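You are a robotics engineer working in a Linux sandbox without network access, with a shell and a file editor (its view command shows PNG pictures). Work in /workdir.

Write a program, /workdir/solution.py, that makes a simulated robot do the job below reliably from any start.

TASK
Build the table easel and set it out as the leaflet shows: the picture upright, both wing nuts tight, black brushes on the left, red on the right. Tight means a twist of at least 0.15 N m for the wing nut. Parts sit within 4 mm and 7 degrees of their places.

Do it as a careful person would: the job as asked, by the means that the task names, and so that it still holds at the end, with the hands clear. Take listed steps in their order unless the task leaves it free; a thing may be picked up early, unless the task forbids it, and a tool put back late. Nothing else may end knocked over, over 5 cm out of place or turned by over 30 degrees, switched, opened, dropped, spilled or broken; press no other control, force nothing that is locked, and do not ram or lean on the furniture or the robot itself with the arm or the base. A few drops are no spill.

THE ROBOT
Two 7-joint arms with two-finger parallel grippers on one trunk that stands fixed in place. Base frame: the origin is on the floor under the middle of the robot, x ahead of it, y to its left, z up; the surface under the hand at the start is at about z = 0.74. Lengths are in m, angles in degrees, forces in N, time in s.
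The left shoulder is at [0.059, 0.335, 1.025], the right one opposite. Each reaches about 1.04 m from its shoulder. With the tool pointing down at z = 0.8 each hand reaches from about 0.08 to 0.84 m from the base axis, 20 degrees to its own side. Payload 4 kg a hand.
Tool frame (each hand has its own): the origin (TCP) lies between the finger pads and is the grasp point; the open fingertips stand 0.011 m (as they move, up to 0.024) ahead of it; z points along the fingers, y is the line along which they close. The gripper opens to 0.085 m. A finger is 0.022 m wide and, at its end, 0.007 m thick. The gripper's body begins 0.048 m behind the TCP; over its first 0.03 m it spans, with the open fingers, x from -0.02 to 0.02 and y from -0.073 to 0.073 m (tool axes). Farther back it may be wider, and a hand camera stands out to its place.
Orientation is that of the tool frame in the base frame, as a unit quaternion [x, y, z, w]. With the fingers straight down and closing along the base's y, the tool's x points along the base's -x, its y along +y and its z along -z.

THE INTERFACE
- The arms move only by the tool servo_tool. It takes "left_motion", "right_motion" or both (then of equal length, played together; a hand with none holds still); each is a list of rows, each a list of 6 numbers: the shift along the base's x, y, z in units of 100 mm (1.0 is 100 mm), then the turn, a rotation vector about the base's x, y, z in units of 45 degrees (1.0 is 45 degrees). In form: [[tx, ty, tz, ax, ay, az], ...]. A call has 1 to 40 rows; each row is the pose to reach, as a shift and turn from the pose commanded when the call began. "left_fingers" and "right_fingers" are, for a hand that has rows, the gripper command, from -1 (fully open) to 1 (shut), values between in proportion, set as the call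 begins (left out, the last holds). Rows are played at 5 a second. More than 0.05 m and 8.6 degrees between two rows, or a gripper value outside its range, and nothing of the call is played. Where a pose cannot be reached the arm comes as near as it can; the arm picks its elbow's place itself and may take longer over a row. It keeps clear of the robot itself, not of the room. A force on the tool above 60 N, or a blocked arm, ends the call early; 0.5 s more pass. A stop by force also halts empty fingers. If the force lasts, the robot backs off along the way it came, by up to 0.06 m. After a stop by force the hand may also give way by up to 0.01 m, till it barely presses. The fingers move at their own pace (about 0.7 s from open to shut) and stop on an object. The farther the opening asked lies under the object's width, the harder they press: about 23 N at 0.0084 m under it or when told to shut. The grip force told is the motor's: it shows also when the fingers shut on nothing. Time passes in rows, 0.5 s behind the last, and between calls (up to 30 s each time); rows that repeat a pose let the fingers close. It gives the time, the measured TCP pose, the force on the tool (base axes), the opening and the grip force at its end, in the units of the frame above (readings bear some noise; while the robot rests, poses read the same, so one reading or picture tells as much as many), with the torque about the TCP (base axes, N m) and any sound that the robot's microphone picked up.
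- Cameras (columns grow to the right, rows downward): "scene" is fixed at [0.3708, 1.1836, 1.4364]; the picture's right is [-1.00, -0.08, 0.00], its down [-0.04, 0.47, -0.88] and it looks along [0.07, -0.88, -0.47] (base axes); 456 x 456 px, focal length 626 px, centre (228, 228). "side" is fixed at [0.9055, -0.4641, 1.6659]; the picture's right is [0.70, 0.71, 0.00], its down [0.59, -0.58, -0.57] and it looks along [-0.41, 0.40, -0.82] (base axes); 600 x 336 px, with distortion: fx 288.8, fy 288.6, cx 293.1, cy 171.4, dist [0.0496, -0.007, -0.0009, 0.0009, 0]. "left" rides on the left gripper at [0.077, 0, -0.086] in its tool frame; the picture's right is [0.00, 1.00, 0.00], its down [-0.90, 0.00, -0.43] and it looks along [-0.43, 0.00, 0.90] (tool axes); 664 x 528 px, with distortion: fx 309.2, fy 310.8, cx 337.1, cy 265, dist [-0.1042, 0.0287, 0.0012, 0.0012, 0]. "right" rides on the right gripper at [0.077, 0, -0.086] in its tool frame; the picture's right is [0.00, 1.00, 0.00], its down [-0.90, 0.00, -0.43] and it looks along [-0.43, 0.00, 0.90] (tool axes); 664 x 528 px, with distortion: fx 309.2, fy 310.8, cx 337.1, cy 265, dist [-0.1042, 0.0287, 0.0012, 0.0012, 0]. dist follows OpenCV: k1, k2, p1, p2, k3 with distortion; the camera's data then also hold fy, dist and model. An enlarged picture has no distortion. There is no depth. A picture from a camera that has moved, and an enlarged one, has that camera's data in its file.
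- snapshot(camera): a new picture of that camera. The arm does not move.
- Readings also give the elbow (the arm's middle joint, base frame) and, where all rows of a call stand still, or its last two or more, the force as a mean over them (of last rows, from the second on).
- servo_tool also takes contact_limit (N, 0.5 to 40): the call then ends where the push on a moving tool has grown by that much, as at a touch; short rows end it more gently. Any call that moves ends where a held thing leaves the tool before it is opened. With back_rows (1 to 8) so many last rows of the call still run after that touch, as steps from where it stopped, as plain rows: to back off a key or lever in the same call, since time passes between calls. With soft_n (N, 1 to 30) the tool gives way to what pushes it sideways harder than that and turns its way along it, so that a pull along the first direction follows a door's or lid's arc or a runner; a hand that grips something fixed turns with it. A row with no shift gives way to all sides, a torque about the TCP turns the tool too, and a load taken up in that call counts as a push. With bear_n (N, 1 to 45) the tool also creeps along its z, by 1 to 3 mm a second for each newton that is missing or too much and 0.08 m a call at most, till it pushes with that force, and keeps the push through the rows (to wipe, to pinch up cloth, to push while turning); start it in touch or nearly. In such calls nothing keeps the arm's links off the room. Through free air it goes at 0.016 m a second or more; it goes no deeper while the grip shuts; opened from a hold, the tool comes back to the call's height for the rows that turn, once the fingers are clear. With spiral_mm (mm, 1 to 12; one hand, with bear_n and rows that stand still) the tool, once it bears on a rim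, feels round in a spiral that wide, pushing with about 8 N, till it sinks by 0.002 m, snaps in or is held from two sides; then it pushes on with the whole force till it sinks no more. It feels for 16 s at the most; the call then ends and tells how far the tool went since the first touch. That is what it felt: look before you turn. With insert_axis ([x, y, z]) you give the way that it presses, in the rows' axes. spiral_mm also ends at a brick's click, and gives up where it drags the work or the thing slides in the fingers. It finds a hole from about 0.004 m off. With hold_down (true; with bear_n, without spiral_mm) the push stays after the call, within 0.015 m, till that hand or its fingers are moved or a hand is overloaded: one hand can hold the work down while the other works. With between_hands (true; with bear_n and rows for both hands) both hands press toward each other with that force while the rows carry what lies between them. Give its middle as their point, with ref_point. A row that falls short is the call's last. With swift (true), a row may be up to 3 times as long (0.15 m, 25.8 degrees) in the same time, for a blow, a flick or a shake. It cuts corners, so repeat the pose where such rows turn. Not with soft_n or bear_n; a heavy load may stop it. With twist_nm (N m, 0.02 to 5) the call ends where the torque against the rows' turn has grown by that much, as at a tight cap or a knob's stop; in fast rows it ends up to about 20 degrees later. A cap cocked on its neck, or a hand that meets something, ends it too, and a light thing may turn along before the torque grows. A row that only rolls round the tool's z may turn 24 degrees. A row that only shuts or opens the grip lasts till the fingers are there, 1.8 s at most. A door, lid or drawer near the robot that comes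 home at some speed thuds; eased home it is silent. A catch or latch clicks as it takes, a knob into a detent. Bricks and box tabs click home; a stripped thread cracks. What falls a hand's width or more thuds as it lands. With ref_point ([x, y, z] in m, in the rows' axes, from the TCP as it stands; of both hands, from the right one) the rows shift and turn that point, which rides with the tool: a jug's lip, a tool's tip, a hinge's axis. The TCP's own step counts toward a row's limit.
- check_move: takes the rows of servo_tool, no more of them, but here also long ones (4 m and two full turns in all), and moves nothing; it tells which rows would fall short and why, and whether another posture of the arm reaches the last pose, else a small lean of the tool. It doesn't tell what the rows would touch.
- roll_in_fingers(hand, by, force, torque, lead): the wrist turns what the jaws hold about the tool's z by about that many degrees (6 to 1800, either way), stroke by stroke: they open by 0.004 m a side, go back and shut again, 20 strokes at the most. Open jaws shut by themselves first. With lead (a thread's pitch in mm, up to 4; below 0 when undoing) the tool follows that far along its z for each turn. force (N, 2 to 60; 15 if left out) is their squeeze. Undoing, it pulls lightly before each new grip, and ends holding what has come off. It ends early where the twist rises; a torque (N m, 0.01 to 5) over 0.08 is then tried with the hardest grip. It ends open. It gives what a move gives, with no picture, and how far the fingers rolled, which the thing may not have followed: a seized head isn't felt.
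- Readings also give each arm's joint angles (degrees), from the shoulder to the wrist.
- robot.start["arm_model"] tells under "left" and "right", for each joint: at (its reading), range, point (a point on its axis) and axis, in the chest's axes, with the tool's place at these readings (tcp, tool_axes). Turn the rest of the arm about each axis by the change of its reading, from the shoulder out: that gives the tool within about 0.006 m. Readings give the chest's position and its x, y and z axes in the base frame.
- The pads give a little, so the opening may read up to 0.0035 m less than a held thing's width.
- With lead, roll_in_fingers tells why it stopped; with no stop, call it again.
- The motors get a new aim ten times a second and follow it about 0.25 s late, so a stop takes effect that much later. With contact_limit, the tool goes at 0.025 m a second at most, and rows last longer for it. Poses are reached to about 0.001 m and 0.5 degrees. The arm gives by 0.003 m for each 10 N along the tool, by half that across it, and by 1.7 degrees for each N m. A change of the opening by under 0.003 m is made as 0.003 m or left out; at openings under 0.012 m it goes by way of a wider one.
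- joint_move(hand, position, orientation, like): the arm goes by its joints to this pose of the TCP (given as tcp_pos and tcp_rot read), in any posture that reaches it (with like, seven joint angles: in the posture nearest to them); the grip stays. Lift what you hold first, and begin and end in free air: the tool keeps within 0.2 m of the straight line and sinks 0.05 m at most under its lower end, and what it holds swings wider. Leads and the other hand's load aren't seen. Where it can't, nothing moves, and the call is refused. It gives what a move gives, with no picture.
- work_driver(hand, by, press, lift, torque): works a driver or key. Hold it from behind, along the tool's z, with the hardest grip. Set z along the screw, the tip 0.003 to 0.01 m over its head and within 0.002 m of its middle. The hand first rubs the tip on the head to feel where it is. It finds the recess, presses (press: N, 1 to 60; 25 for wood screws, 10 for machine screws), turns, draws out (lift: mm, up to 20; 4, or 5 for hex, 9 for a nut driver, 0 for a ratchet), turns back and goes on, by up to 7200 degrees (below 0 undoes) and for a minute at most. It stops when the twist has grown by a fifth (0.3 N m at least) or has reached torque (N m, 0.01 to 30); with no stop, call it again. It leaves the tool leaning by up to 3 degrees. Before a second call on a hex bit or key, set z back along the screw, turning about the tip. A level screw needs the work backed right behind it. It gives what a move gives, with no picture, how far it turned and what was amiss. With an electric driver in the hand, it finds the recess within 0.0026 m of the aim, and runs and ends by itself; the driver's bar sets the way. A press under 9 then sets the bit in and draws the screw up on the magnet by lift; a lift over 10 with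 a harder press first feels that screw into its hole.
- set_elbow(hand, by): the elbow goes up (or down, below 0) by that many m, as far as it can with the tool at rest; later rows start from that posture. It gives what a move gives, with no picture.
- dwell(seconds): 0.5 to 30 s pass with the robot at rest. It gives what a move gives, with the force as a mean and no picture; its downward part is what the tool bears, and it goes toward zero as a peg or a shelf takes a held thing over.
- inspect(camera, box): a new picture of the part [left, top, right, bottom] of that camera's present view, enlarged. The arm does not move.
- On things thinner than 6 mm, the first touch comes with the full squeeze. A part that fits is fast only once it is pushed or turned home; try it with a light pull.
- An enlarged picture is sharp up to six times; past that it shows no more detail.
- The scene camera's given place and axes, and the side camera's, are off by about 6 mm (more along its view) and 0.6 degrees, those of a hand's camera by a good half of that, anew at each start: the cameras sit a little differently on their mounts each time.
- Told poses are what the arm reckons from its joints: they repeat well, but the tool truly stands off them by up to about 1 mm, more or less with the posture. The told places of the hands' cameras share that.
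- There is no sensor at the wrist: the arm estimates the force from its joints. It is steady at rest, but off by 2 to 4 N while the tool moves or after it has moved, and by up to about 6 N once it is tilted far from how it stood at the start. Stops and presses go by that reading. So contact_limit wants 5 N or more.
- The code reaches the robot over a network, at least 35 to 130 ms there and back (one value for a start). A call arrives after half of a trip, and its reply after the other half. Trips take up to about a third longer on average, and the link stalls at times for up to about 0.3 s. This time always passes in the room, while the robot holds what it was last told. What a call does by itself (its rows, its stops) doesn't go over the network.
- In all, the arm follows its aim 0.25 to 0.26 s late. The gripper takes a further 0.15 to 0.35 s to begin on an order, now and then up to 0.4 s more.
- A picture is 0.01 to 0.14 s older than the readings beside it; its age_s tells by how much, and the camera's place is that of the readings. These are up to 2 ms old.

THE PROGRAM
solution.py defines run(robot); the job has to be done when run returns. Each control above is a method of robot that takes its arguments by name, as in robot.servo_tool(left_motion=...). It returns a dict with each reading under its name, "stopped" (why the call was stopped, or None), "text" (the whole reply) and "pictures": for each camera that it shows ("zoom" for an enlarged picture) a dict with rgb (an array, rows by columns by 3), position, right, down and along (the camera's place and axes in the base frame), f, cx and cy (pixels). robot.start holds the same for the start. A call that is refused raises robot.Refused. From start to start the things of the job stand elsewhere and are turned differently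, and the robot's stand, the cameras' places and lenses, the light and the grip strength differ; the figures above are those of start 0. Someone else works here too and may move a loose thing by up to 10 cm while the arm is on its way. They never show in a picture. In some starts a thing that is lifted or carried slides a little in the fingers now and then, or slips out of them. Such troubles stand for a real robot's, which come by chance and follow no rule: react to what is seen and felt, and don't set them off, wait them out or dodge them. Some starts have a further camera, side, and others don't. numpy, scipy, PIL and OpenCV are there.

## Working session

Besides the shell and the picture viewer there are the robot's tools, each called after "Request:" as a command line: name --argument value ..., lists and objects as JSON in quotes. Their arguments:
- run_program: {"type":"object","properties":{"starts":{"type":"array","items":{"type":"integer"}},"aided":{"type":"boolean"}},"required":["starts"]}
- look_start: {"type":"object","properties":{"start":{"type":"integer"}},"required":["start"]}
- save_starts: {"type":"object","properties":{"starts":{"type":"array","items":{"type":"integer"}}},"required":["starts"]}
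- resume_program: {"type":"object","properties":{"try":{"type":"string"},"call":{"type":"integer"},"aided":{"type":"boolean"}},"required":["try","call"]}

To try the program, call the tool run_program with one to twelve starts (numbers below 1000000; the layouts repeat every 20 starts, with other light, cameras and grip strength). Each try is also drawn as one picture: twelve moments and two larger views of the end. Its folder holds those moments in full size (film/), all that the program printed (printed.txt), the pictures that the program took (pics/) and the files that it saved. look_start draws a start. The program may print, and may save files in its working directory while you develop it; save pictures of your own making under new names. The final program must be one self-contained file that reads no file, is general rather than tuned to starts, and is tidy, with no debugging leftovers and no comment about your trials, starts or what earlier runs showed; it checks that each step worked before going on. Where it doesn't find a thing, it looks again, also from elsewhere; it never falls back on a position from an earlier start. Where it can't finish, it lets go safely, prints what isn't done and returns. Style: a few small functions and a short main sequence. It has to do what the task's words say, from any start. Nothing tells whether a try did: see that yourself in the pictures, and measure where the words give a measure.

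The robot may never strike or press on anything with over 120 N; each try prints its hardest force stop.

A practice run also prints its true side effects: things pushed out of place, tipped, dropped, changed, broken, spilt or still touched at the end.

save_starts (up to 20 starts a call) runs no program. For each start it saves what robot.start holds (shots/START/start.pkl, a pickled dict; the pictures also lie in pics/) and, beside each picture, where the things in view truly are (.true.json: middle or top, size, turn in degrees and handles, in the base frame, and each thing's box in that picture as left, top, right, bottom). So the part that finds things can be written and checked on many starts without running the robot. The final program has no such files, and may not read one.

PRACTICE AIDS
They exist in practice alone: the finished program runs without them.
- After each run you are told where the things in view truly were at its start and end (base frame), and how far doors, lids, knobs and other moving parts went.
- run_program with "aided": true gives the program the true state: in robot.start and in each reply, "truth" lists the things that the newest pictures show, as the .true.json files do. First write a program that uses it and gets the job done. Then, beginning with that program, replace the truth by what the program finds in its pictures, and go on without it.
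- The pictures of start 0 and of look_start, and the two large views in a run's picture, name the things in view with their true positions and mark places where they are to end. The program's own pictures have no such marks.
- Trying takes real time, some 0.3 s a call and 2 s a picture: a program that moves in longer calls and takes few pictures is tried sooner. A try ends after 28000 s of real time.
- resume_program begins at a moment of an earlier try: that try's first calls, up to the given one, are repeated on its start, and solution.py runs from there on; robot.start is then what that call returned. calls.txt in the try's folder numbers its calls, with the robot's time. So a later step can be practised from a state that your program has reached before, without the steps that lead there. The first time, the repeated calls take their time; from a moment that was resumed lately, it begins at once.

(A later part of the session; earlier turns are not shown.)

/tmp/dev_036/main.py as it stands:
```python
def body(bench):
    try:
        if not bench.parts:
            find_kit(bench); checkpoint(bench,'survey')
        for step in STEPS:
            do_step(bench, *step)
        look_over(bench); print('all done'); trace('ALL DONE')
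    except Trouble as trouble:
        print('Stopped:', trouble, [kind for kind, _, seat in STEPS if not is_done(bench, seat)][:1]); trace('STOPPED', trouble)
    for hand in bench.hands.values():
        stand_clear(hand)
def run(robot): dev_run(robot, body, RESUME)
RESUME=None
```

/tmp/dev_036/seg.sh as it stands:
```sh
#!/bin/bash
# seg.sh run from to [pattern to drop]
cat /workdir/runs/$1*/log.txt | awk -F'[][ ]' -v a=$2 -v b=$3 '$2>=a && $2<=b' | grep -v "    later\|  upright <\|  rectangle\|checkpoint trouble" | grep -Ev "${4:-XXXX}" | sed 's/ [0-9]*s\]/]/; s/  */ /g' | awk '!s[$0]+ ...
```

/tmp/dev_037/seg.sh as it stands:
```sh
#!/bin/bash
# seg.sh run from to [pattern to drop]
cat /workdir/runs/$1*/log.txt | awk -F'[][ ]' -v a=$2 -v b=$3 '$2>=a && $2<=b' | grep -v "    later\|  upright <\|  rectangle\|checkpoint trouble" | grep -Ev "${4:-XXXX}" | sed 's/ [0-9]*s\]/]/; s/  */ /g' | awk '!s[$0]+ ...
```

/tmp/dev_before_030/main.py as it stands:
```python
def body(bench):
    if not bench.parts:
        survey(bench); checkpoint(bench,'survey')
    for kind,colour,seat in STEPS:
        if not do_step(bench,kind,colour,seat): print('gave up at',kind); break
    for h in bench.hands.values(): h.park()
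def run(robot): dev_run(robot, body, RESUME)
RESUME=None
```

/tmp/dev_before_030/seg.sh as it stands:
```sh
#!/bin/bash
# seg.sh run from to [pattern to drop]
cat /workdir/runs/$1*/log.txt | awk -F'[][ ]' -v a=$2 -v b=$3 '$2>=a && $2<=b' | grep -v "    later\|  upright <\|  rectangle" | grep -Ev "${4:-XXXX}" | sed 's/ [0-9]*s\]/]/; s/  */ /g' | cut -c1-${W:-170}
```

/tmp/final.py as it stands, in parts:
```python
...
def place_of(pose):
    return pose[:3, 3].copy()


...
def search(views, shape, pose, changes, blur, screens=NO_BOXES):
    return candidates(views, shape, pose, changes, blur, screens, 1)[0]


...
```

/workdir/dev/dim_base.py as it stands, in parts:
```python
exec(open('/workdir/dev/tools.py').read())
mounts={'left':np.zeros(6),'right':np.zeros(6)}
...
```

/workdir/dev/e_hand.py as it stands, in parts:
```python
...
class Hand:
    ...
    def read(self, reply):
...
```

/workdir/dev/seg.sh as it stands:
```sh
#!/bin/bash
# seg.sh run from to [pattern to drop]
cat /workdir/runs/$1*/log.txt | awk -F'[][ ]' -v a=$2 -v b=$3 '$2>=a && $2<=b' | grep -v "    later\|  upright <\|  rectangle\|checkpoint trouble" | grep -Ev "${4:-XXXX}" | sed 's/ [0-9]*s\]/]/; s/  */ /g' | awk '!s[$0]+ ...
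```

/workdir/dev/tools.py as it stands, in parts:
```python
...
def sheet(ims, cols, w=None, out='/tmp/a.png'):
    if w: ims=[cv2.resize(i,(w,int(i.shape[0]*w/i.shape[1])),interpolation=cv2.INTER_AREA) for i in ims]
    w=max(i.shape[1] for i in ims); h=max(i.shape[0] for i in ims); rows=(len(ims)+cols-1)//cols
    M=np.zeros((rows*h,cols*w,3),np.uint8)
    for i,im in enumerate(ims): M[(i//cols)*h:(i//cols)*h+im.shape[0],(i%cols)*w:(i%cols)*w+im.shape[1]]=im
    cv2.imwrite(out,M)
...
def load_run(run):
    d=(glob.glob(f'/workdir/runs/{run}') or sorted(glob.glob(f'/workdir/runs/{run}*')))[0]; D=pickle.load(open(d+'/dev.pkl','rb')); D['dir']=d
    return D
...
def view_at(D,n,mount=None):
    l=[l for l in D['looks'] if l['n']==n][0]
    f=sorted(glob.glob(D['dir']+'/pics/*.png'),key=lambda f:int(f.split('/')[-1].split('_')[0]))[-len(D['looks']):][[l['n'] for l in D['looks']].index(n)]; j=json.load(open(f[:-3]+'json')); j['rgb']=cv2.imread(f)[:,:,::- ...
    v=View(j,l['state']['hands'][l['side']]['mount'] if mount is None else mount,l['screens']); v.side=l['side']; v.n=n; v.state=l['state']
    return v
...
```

```bash
cd /workdir; W=150 bash dev/seg.sh 038_start131 490 600 'rectangle|creep|recognise' | head -90
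```

```text
[490] * servo_tool stopped in row 7 (left hand): TOUCH
[490] feed 1.05 <0.1 0.5 1.0|0.0 -0.1 0.1>
[493] group base 9 inf <0.3 -0.8 -0.2|-0.1 0.2 0.0> 0.588
[493] group base 9 inf <-0.1 -0.2 -0.1|-0.0 0.0 0.0> 0.596
[493] group upright 8 inf <0.1 0.0 -0.0|0.0 -0.0 -0.0> 0.686
[493] seated head rail <-0.3 0.4 0.1|0.1 0.0 0.3> 0.843
[493] === checkpoint done head rail
[493] plan washer 1.1 2 right <0.0 -2.1 24.0|-116.4 -116.4 -20.5> <0.0 0.0 0.0|0.0 0.0 -30.0>
[493] plan washer 1.11 2 right <0.0 -2.1 24.0|-116.4 -116.4 -20.5> <0.0 0.0 0.0|0.0 0.0 -30.0>
[503] group washer 1 inf <-0.3 0.2 0.1|-0.0 -0.0 -0.0> 1
[507] gripped 17.9 18 [-1.9 -1.1 -1. ]
[509] held washer <-0.2 -0.0 -0.2|0.0 -0.2 0.0> 0.885
[511] held washer <-0.3 -0.0 -0.2|0.0 -0.1 0.0> 0.981
[512] group base 9 inf <0.1 -0.2 -0.0|-0.2 0.1 0.4> 0.431
[512] group base 9 inf <-0.3 3.3 0.1|0.2 0.0 -0.3> 0.562
[512] group upright 8 inf <0.0 -0.0 -0.0|0.0 -0.0 -0.1> 0.609
[513] === checkpoint hover washer
[515] aside [-20.4 -2.64 -17.23]
[517] held washer <-0.2 0.0 -0.2|-0.0 -0.1 -0.0> 0.962
[518] group base 9 inf <-0.8 -0.2 0.3|0.1 0.2 0.1> 0.674
[518] group base 9 inf <-0.0 -0.0 0.1|-0.0 0.0 -0.0> 0.687
[518] group upright 8 inf <0.1 -0.2 0.1|0.0 -0.0 -0.7> 0.659
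[518] group base 9 0.085 <0.2 -0.1 0.3|0.0 -0.0 -0.1> 0.641
[518] stud <-0.1 -0.1 0.0|0.0 0.0 -0.0> 0.958
[520] lined <0.6 -0.6 0.6|-0.0 0.1 0.0>
[522] * servo_tool stopped in row 18 (right hand): TOUCH
[523] feed 7.98 <0.1 0.3 8.0|0.2 0.1 0.2>
[524] tip -3.02
[526] peck 0
[527] feed 8.89 <0.3 0.3 8.9|0.3 0.1 0.0>
[531] peck 1
[532] * servo_tool stopped in row 15 (right hand): TOUCH
[533] * servo_tool stopped in row 8 (right hand): TOUCH
[534] feed 8.71 <0.5 0.6 8.7|0.3 0.1 -0.2>
[536] peck 2
[537] * servo_tool stopped in row 15 (right hand): TOUCH
[538] feed 8.42 <-0.1 0.3 8.4|0.4 0.0 -0.1>
[541] aside [-20.37 -2.66 -17.26]
[543] held washer <-0.6 0.1 -0.2|-0.0 0.1 -0.0> 0.654
[544] group base 9 inf <0.1 0.4 -0.1|0.3 0.4 0.1> 0.723
[544] group upright 8 inf <-0.1 0.1 0.0|0.0 0.2 0.6> 0.776
[544] group base 9 0.085 <-0.0 0.0 -0.0|-0.0 0.0 0.0> 0.783
[544] stud <-0.8 0.5 0.0|0.0 -0.0 -0.0> 0.958
[546] lined <0.2 0.0 -0.2|0.0 0.5 0.2>
[548] feed 4.66 <0.4 0.6 4.7|0.2 -0.0 0.3>
[549] tip -6.34
[552] peck 3
[553] feed 5.45 <-0.0 -0.1 5.5|0.2 -0.0 0.3>
[554] feed 5.45 <-0.0 -0.1 5.5|0.2 -0.0 0.3>
[557] group base 10 inf <0.4 -0.6 0.1|0.1 0.3 -0.2> 0.597
[557] group base 10 inf <-0.1 0.0 0.1|0.0 0.1 -0.0> 0.628
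[557] group upright 9 inf <-0.0 0.0 0.0|0.0 -0.0 -0.2> 0.719
[557] seated washer <0.4 0.3 0.0|0.0 -0.0 -0.0> 0.712
[572] group base 10 inf <0.8 0.8 0.7|0.3 0.3 0.5> 0.748
[572] group upright 9 inf <0.1 0.0 0.0|0.0 -0.0 -0.0> 0.761
[572] seated2 washer <0.4 -0.5 0.5|-0.1 0.5 0.0> 0.412
[572] TROUBLE washer the washer is not where it was
[578] group base 10 inf <-0.0 -0.1 0.7|0.2 0.3 0.0> 0.749
[578] group upright 9 inf <-0.0 -0.0 0.0|-0.0 0.0 0.0> 0.763
[578] seated2 washer <-0.8 0.3 0.7|0.5 -0.2 0.0> 0.454
```

```bash
cd /workdir; python3 - <<'E'
import pickle
D=pickle.load(open('/workdir/runs/038_start131/dev.pkl','rb')); print([l['n'] for l in D['looks'] if 540<l['n']<600])
D=pickle.load(open('/workdir/runs/038_start138/dev.pkl','rb')); print([l['n'] for l in D['looks'] if 480<l['n']<600])
E
W=150 bash dev/seg.sh 038_start138 480 600 'rectangle|creep|recognise|group|held|TOUCH' | head -50; grep -h "seated2\? washer" runs/03[678]*/log.txt | awk '{print $3, $NF}' | sort | awk '{printf "%s%s ", (p!=$1?"\n"$1": ":""), substr($2,1,4); p=$1}'
```

```text
[541, 543, 544, 557, 564, 572, 575, 578, 584, 586, 589, 590, 592, 594, 597, 599]
[488, 497, 500, 507, 509, 510, 513, 515, 516, 531, 534, 539, 545, 547, 550, 551, 553, 555, 558, 565, 568, 581, 584, 595]
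[491] gripped 0 18 [-1.3 -0.2 7.9]
[492] TROUBLE washer the washer is not where it was
[497] plan washer 0.884 4 right <0.0 -2.1 24.0|-116.4 -116.4 -20.5> <0.0 0.0 0.0|0.0 0.0 -30.0>
[497] plan washer 0.98 3 right <-1.0 -1.8 24.0|-145.6 -84.0 -25.7> <0.0 0.0 0.0|0.0 0.0 0.0>
[505] gripped 17.9 18 [0.1 0.1 1.7]
[511] === checkpoint hover washer
[513] aside [-20.55 -2.67 -17.04]
[516] stud <-0.2 -0.1 0.0|0.0 -0.0 -0.0> 0.971
[518] lined <0.4 0.6 0.8|-0.3 0.3 -0.0>
[522] feed 9.26 <0.0 -0.1 9.3|0.2 -0.1 -0.1>
[523] tip -1.74
[526] peck 0
[527] feed 4.64 <-0.3 0.4 4.6|-0.2 -0.3 -0.1>
[528] feed 4.64 <-0.3 0.4 4.6|-0.2 -0.3 -0.1>
[531] seated washer <-0.0 -0.2 -0.2|-0.2 0.0 0.0> 0.865
[531] === checkpoint done washer
[531] plan washer 1.72 7 right <-1.0 -1.8 24.0|-145.6 -84.0 -25.7> <0.0 0.0 0.0|0.0 0.0 0.0>
[537] gripped 16.3 18 [-0.6 0.6 4.5]
[542] TROUBLE washer the washer is not where it was
[565] plan washer inf 0
[565] plan washer 9.2 11 right <-0.2 -0.1 25.1|-46.5 173.5 0.2> <394.5 -181.6 740.0|0.0 0.0 120.0>
[573] floor 4 [ 0.38 -0.18 -1.86] [-2.5 0.4 5. ]
[575] gripped 0 18 [-0.7 -0.1 4.4]
[576] TROUBLE washer the washer is not where it was
[581] plan washer inf 0
[581] plan washer 11.6 3 right <-0.1 -0.1 25.1|-46.5 173.5 0.2> <394.5 -181.6 740.0|0.0 0.0 120.0>
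[587] floor 4 [ 0.29 -0.31 -1.94] [-2.6 -0.1 5.4]
[589] gripped 0 18 [-0.6 1.1 4.2]
[590] TROUBLE washer the washer is not where it was
[595] plan washer 5.71 2 right <-8.2 -4.7 25.7|-150.9 -40.4 -63.1> <0.0 0.0 0.0|0.0 0.0 30.0>

seated: 0.71 0.76 0.80 0.80 0.82 0.82 0.84 0.84 0.86 0.86 0.88 0.88 0.88 0.88 0.88 0.88 0.88 0.90 0.90 0.90 0.90 0.90 0.90 0.90 0.92 0.92 0.92 0.92 0.92 0.92 0.92 0.94 0.94 0.94 0.94 0.94 0.94 0.94 0.94 0.96 0.96 0.96 0.96 0.96 0.96 0.96 0.96 0.96 0.96 0.96 0.96 0.98 1 1 1 1 1 1 1 1 1 1 1 1 
seated2: 0.41 0.45 0.92 
```

```bash
cd /workdir; python3 dev/show.py 038_start131 4 380 washer:0:25 557p 557 564p 564 572p 572 575p 578p 2>&1 | tail -3; cp /tmp/a.png /tmp/b.png;  python3 dev/show.py 038_start138 4 380 all 488 497 500 534p 539p 565 568 581 2>&1 | tail -3
```

```text
(no output)
```

View /tmp/b.png

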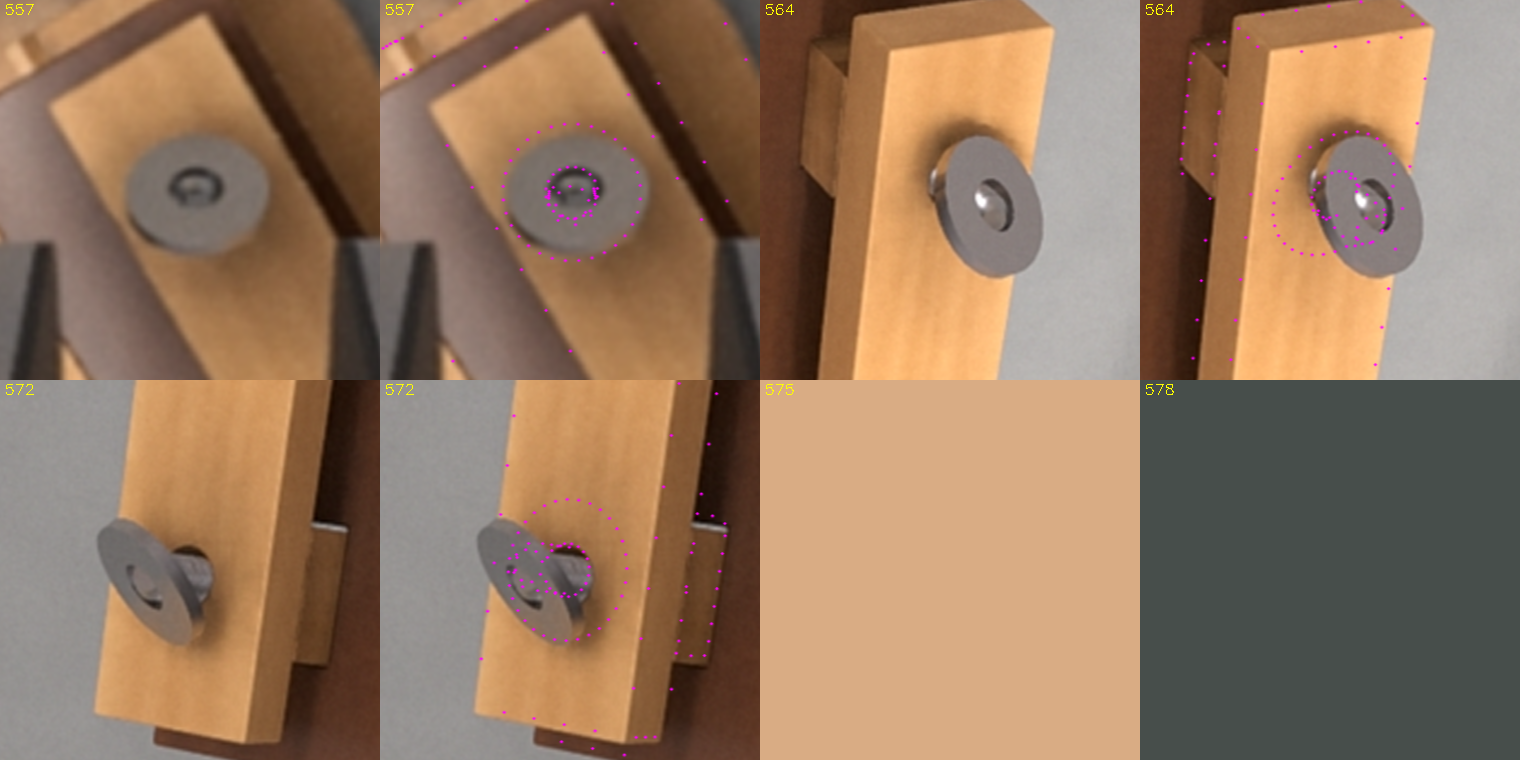

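View /tmp/a.png

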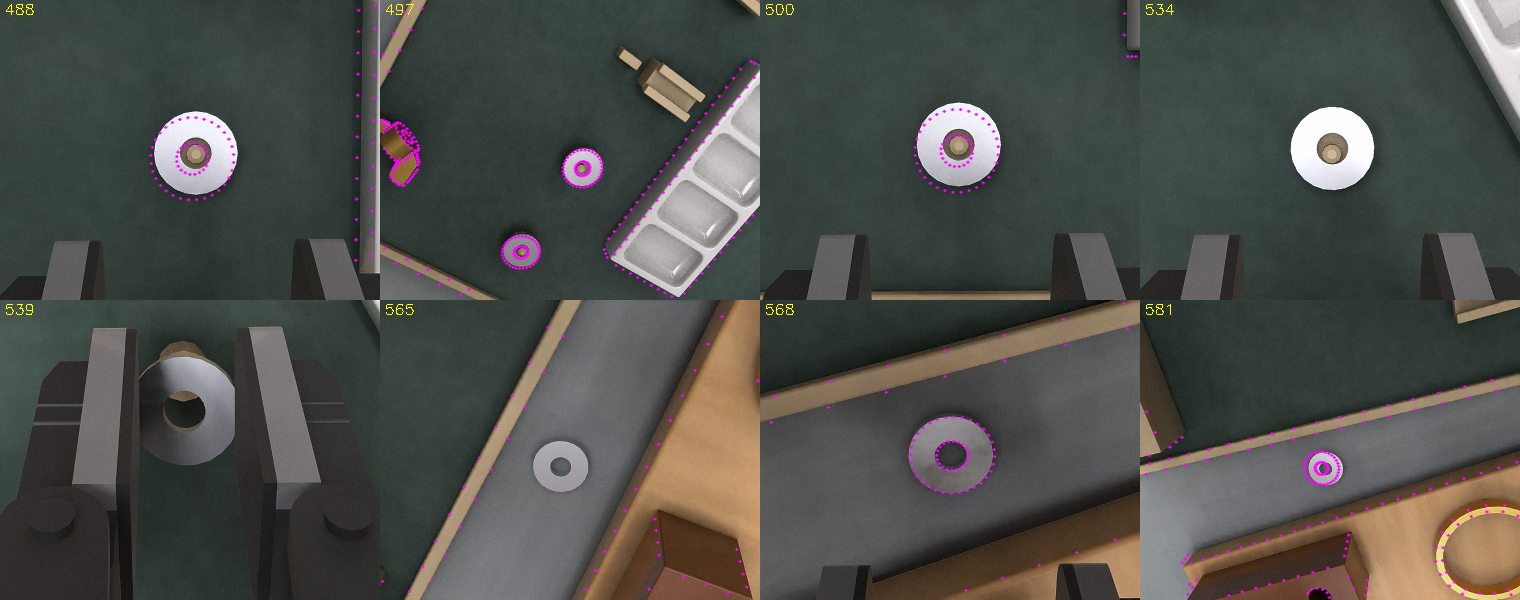

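```bash
cd /workdir; W=150 bash dev/seg.sh 038_start138 484 510 'rectangle|plan' | head -20;  W=150 bash dev/seg.sh 038_start138 532 542 'rectangle|plan';  W=150 bash dev/seg.sh 038_start138 595 610 'rectangle|plan'; python3 - <<'E'
import re,glob
for f in sorted(glob.glob('/workdir/runs/03[78]*/log.txt')):
    L=open(f).read().split('\n'); kind=None; out=[]
    for l in L:
        m=re.search(r'\] plan (\w+)',l)
        if m: kind=m.group(1)
        if kind=='washer':
            m=re.search(r'gripped (\S+) \S+ \[.* (\S+) ?\]',l)
            if m: out.append('g%s/%s'%m.groups())
        m=re.search(r'\] tip (\S+)',l)
        if m: out.append(kind[0]+'%.1f'%float(m.group(1)))
        if kind in('washer','nut') and re.search(r'peck [1-9]',l): out.append('!')
    print(f.split('/')[3][9:],' '.join(out)[:170])
E
```

```text
[488] group washer 1 inf <0.8 1.2 -0.0|-0.0 0.0 -0.0> 1
[490] creep 0.14 None [ 0.7 -0.5 0.8]
[491] gripped 0 18 [-1.3 -0.2 7.9]
[492] TROUBLE washer the washer is not where it was
[497] group washer 1 inf <-0.1 0.6 -0.0|-0.0 0.0 -0.0> 1
[500] group washer 1 inf <0.4 1.4 -0.0|-0.0 0.0 -0.0> 1
[504] creep -0.127 None [0.2 0.2 1.5]
[505] gripped 17.9 18 [0.1 0.1 1.7]
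[507] held washer <-0.1 -0.0 -0.1|0.0 -0.1 0.0> 0.788
[509] held washer <-0.1 0.0 -0.1|0.0 -0.1 0.0> 0.923
[510] group base 9 inf <-1.7 -0.7 0.2|-0.2 0.4 0.4> 0.64
[510] group base 9 inf <-0.4 -0.1 -0.1|-0.1 0.1 0.0> 0.671
[510] group upright 8 inf <0.0 -0.0 -0.0|-0.0 -0.0 -0.1> 0.624
[534] group washer 1 inf <0.8 0.2 0.0|-0.0 0.0 -0.0> 1
[536] creep 0.408 None [-1.1 2.3 1.7]
[537] gripped 16.3 18 [-0.6 0.6 4.5]
[539] held washer <0.0 -0.4 0.1|0.0 -0.0 0.0> 0.955
[541] * joint_move heard: thud / stopped (right hand): the held thing left the tool; the commanded pose is now the measured one
[542] TROUBLE washer the washer is not where it was
[595] group washer 1 inf <-4.5 1.1 0.1|0.0 -0.0 15.0> 1
[605] group washer 1 inf <0.2 0.8 0.1|0.0 -0.0 -0.0> 1
[607] creep -0.178 None [ 1. -0.2 0.6]
[608] floor 4 [ 0.83 -0.68 -2.09] [-0.8 -2.6 5. ]
[610] gripped 16.6 18 [ 0.3 -0.1 3.3]
102 g16.8/0.6 w-0.3 g18/-0.2 w-0.6 n-4.4 ! ! n-6.5 ! ! ! n-6.2 ! ! n-0.5
103 g18.2/-2.1 w-0.8 g18.2/-0.3 w-0.3 n-1.3 n0.4
106 g18/0.4 w-0.4 g18/0.6 w0.1 n-1.2 n-1.8
109 g17.9/1.8 w-1.8 g17.9/1.7 w-0.8 n-1.2 n-0.1
111 g18/-1.1 w-1.2 g18/-0.7 w0.1 n-0.5 n-0.6
112 g17.9/1.5 w-1.7 g16.3/2.2 w0.8 n-0.9 n-1.4
114 g17.9/1.1 w-1.3 g16.6/2.1 w0.3 n-0.5 n-0.1
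116 g18/-1.3 w-0.8 g16.4/1.3 w-0.6 n0.2 n0.4
117 g18/2.1 w-1.5 g18/0.4 w-0.3 n-0.8 n-0.1
118 g18/2.3 w-0.3 g18/2.6 w-0.7 n-1.3 n-0.1
80 g17.9/4. w0.0 g17.9/2.1 w-1.0 n-0.1 n-1.3
108 g17.9/1.2 w-0.8 g17.2/2. w-1.3 n1.5 n0.0
121 
124 g18/1.9 w-0.6 g18/2.2 w-1.4 n-1.2 n-0.6
125 g18/2.1 w-1.2 g18/1.9 w-0.1 n-1.1 n-0.4
127 g17.9/2. w-2.4 g17.9/1.9 w-0.9 n-1.4 n-0.0
128 g18/1.7 w-0.3 g16.4/1.8 w-0.0 n-0.5 n-0.3
130 g18.1/1.5 w-1.3 g18.1/-1.1 w-0.6 n0.1 !
131 g17.9/-1. w-3.0 ! ! w-6.3 ! g17.9/-2. w-3.9 ! ! w-4.7 ! ! ! w0.1 ! ! ! w-1.2 ! ! ! w-0.2 ! ! ! w-0.2 ! ! ! g16.3/1.3 w-0.5
133 g18/0.5 w-0.4 g16.7/-0.4 w-1.4 n0.0 n-0.2
135 g18/2.1 w-0.5 g16.8/1. w-1.3 n-1.0 n-1.0
138 g0/7.9 g17.9/1.7 w-1.7 g16.3/4.5 g0/4.4 g0/4.2 g16.6/3.3 w-1.3 n-1.2 n-0.1
139 g18/3.8 w-1.0 g16.3/4.3 w-0.3 n-0.7 n0.0
```

```bash
cd /workdir; W=150 bash dev/seg.sh 038_start130 1005 1125 'rectangle|creep|TOUCH' | head -64; W=150 bash dev/seg.sh 037_start102 660 700 'rectangle|creep|TOUCH|group' | head -24; python3 - <<'E'
import pickle
D=pickle.load(open('/workdir/runs/038_start130/dev.pkl','rb')); print([l['n'] for l in D['looks'] if 1010<l['n']<1130])
E
```

```text
[1005] group nut 1 inf <-0.6 -0.7 0.0|-0.1 -0.0 0.7> 0.949
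[1010] gripped 13.7 24.7 [-2.3 -0.4 0.7]
[1014] feed 0.0194 <0.0 0.2 0.5|-0.1 0.1 0.1>
[1016] === checkpoint set down nut
[1016] plan nut inf 0
[1016] plan nut 6.73 90 right <-17.8 6.1 12.6|132.5 -22.2 101.7> <393.0 38.6 740.0|0.0 0.0 120.0>
[1022] group nut 1 inf <-2.5 -0.9 0.1|-0.0 -0.0 -1.9> 0.195
[1022] TROUBLE nut the nut is not where it was
[1025] group nut 1 inf <1.4 6.3 -0.0|0.0 -0.0 -15.2> 0.406
[1035] recognise nut <383.7 -2.9 747.3|-14.5 92.6 40.8> [0.89 0.92] [0.29 0.28] 1.35
[1035] recognise nut <383.7 -2.9 747.3|-14.5 92.6 40.8> [0.89 0.93] [0.29 0.28] 1.34
[1035] recognise nut <383.7 -2.9 747.3|-14.6 92.5 40.6> [0.89 0.93] [0.29 0.29] 1.38
[1035] recognise nut <383.8 -2.9 747.1|-14.3 92.1 41.1> [0.89 0.93] [0.26 0.29] 1.27
[1035] plan nut inf 0
[1035] plan nut 7.1 101 left <-17.9 5.6 13.1|132.6 -20.6 103.7> <528.0 338.6 746.0|-0.0 -0.0 -90.0>
[1048] group nut 1 inf <-1.3 -1.5 0.2|0.2 -0.1 0.3> 0.924
[1053] floor 4 [-0.13 0.33 -1.93] [0.4 0.8 5.5]
[1055] gripped 13.7 32 [-0.2 1.4 4.5]
[1055] TROUBLE nut the nut has turned in the fingers
[1057] held nut <-0.5 -1.1 -0.5|-0.2 -0.1 0.1> 0.5
[1057] plan nut inf 0
[1057] plan nut 2.94 26 left <1.2 -11.1 14.5|-79.3 -79.2 -61.8> <723.0 128.6 740.0|-0.0 -0.0 -150.0>
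[1059] held nut <-0.6 -0.9 -0.5|-0.2 -0.2 0.0> 0.438
[1061] feed -0.557 <-0.1 -0.3 -0.8|-0.1 0.2 0.0>
[1063] === checkpoint set down nut
[1063] plan nut 2.14 3 left <0.0 -4.7 29.1|-111.6 -111.6 -27.8> <0.0 0.0 0.0|0.0 0.0 -80.0>
[1066] group nut 1 inf <-4.9 7.8 -0.1|0.0 -0.0 15.1> 0.583
[1066] TROUBLE nut the nut is not where it was
[1074] group nut 1 inf <-2.3 0.4 -0.4|-0.0 0.0 -3.7> 0.161
[1085] recognise nut <716.9 141.2 739.1|0.3 -0.7 45.4> [0.94 0.96] [0.28 0.41] -0.945
[1085] recognise nut <716.9 141.2 739.1|0.2 -0.7 45.4> [0.94 0.97] [0.28 0.39] -0.972
[1085] recognise nut <716.9 141.2 739.1|0.8 0.4 -134.5> [0.94 0.96] [0.28 0.4 ] -0.934
[1085] recognise nut <716.9 141.2 739.1|0.9 0.4 -134.6> [0.94 0.97] [0.28 0.41] -0.94
[1085] plan nut 2.37 1 left <0.0 4.7 29.1|111.6 -111.6 27.8> <0.0 0.0 0.0|0.0 0.0 100.0>
[1092] group nut 1 inf <-1.8 -0.6 0.1|-0.1 0.1 0.1> 1
[1097] gripped 14.4 14 [-0.7 -0.1 1.9]
[1099] held nut <0.1 -0.0 -0.1|-0.1 -0.1 -0.1> 0.969
[1102] * joint_move heard: thud / stopped (left hand): the held thing left the tool; the commanded pose is now the measured one
[1103] TROUBLE nut the nut is not where it was
[1104] TROUBLE nut there is no room for the hand
[1116] recognise nut <493.0 -93.9 754.6|-14.6 -34.1 139.8> [0.3 0.36] [0.5 0.1] -5.06
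[1116] recognise nut <492.8 -93.5 755.9|33.4 -11.3 -35.6> [0.32 0.41] [0.5 0.1] -4.19
[1116] recognise nut <493.5 -93.1 755.5|-16.2 -46.0 136.8> [0.32 0.45] [0.5 0.1] -5.28
[1116] recognise nut <492.4 -93.4 757.9|-13.5 -45.4 137.8> [0.33 0.44] [0.5 0.13] -3.1
[661] held nut <-0.1 -0.1 -0.2|-0.0 0.1 0.1> 0.99
[662] stud <0.1 0.8 -0.0|-0.0 0.0 0.0> 0.765
[664] lined <0.2 0.8 -0.3|-0.1 0.1 0.1>
[666] feed 4.59 <0.2 0.9 4.6|-0.0 -0.1 -0.1>
[667] tip -4.41
[670] peck 0
[672] feed 8.34 <0.4 0.2 8.4|0.3 -0.3 -0.2>
[674] peck 1
[675] feed 8.13 <0.3 0.2 8.2|0.3 -0.3 -0.2>
[677] peck 2
[678] feed 8.7 <-0.3 0.1 8.7|0.3 -0.3 -0.1>
[681] aside [-17.33 -3.36 -20.21]
[683] held nut <1.0 -0.0 1.0|-0.1 0.1 0.2> 0.763
[684] stud <-0.7 -1.0 0.0|0.0 -0.0 -0.0> 1
[686] lined <0.2 -4.3 0.4|0.9 0.1 -0.1>
[688] feed 2.54 <-0.2 0.3 2.6|0.1 0.0 -0.1>
[689] tip -6.46
[692] peck 3
[694] feed 10 <-0.1 0.3 10.1|0.3 -0.3 -0.1>
[696] peck 4
[698] feed 10 <0.2 0.5 10.1|0.5 -0.6 -0.2>
[1022, 1025, 1028, 1035, 1048, 1057, 1059, 1066, 1074, 1077, 1085, 1092, 1099, 1114, 1116, 1124]
```

View /workdir/runs/038_start130/film.png

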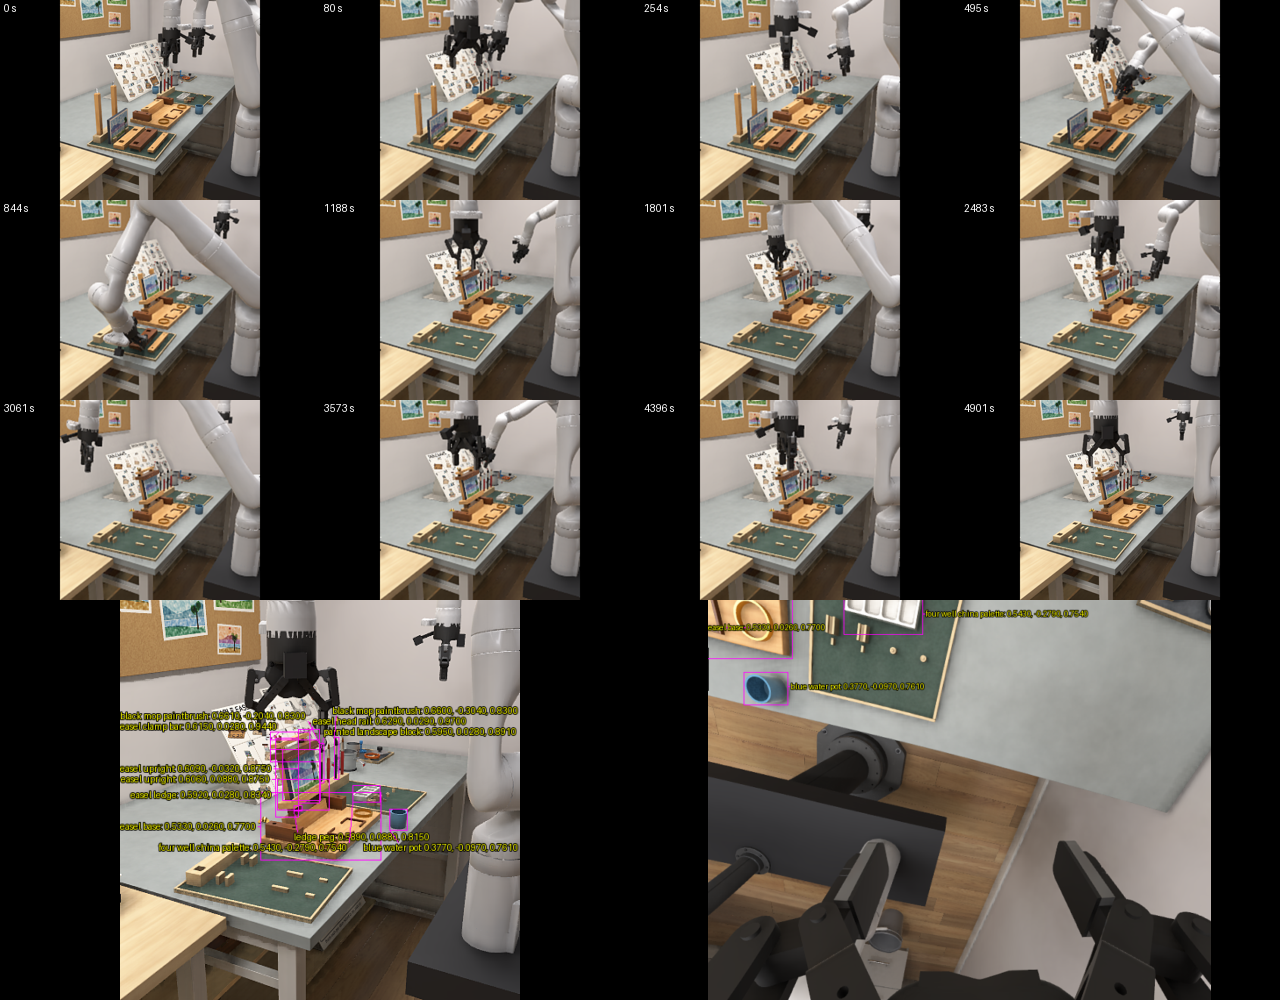

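```bash
cd /workdir; cat > /tmp/scans.py <<'E'
exec(open('/workdir/dev/tools.py').read())
D=load_run(sys.argv[1]); a,b=int(sys.argv[2]),int(sys.argv[3]); ims=[]; last=None
fs=sorted(glob.glob(D['dir']+'/pics/*.png'),key=lambda f:int(f.split('/')[-1].split('_')[0]))[-len(D['looks']):]
for l,f in zip(D['looks'],fs):
    if a<=l['n']<=b and 'zoom' not in f and (last is None or l['n']>last+6):
        im=cv2.imread(f); cv2.putText(im,str(l['n']),(4,24),0,.9,(0,255,255),2); ims.append(im); last=l['n']
sheet(ims[:9],3,600)
print([ (n,place_of(s['hands']['left']['pose']).round(3)) for n,s in D['states'].items() if a-10<n<a+10])
E
python3 /tmp/scans.py 038_start130 1103 1600
```

```text
[(1103, array([0.74, 0.04, 0.99])), (1104, array([0.74, 0.04, 0.99]))]
```

View /tmp/a.png

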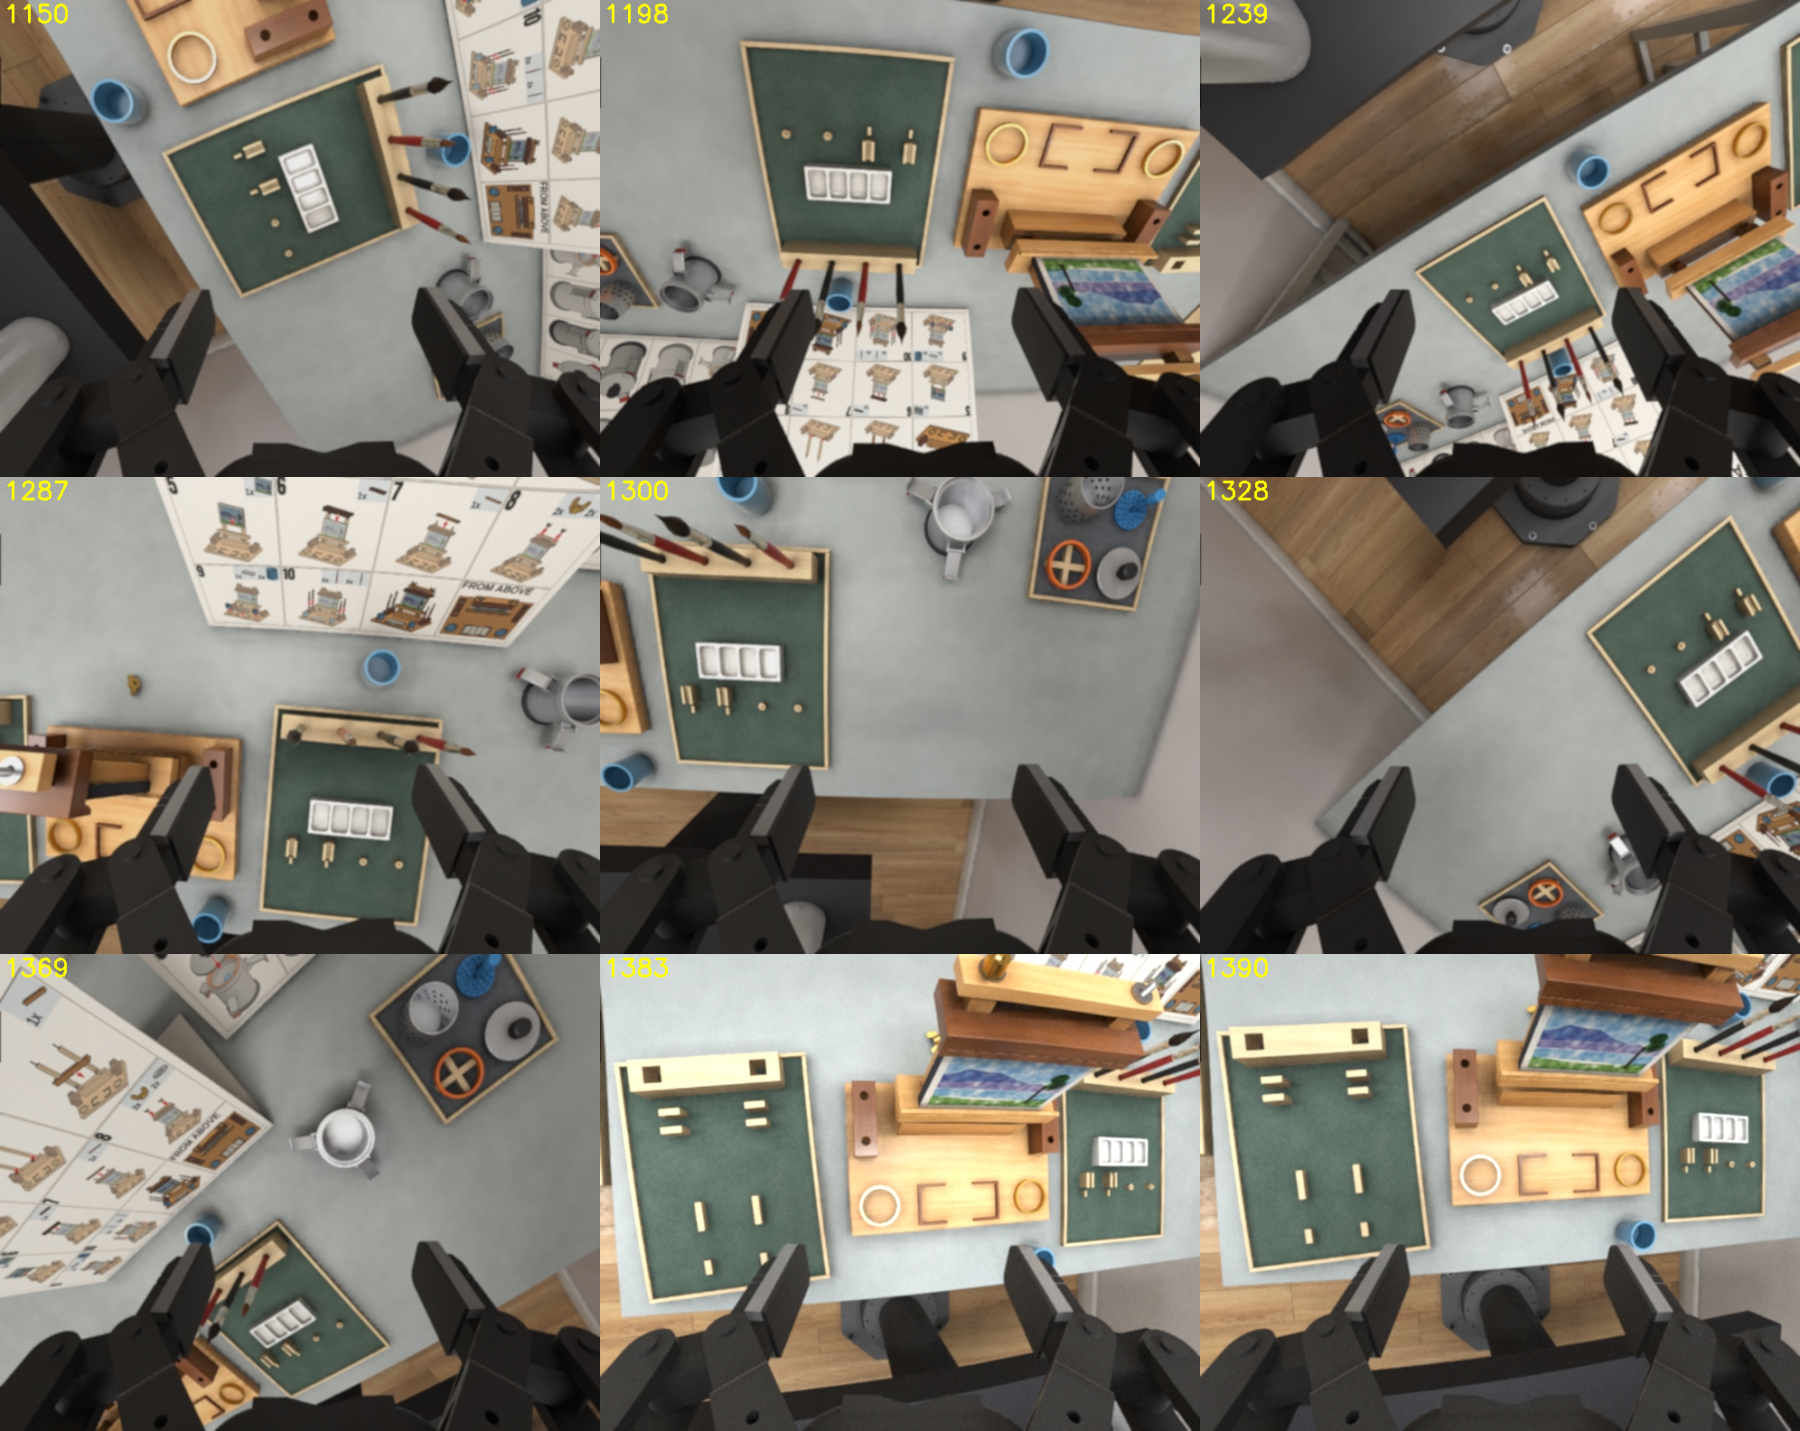

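```bash
cd /workdir; ls; wc -l dev/[a-z]_*.py; cat dev/main.py | head -50
```

```text
__pycache__
dev
pics
runs
shots
solution.py
start0
   245 dev/a_geometry.py
   212 dev/b_view.py
   110 dev/c_kin.py
   202 dev/d_parts.py
   425 dev/e_hand.py
   277 dev/f_survey.py
   365 dev/g_grips.py
   175 dev/h_seeing.py
   345 dev/i_handling.py
   147 dev/j_nuts.py
   223 dev/k_job.py
  2726 total
def body(bench):
    try:
        if not bench.parts:
            find_kit(bench); checkpoint(bench,'survey'); bring_within_reach(bench); checkpoint(bench,'near')
        for step in STEPS:
            do_step(bench, *step)
        look_over(bench); print('all done'); trace('ALL DONE')
    except Trouble as trouble:
        print('Stopped:', trouble, [kind for kind, _, seat in STEPS if not is_done(bench, seat)][:1]); trace('STOPPED', trouble)
    for hand in bench.hands.values():
        stand_clear(hand)
def run(robot): dev_run(robot, body, RESUME)
RESUME=None
```

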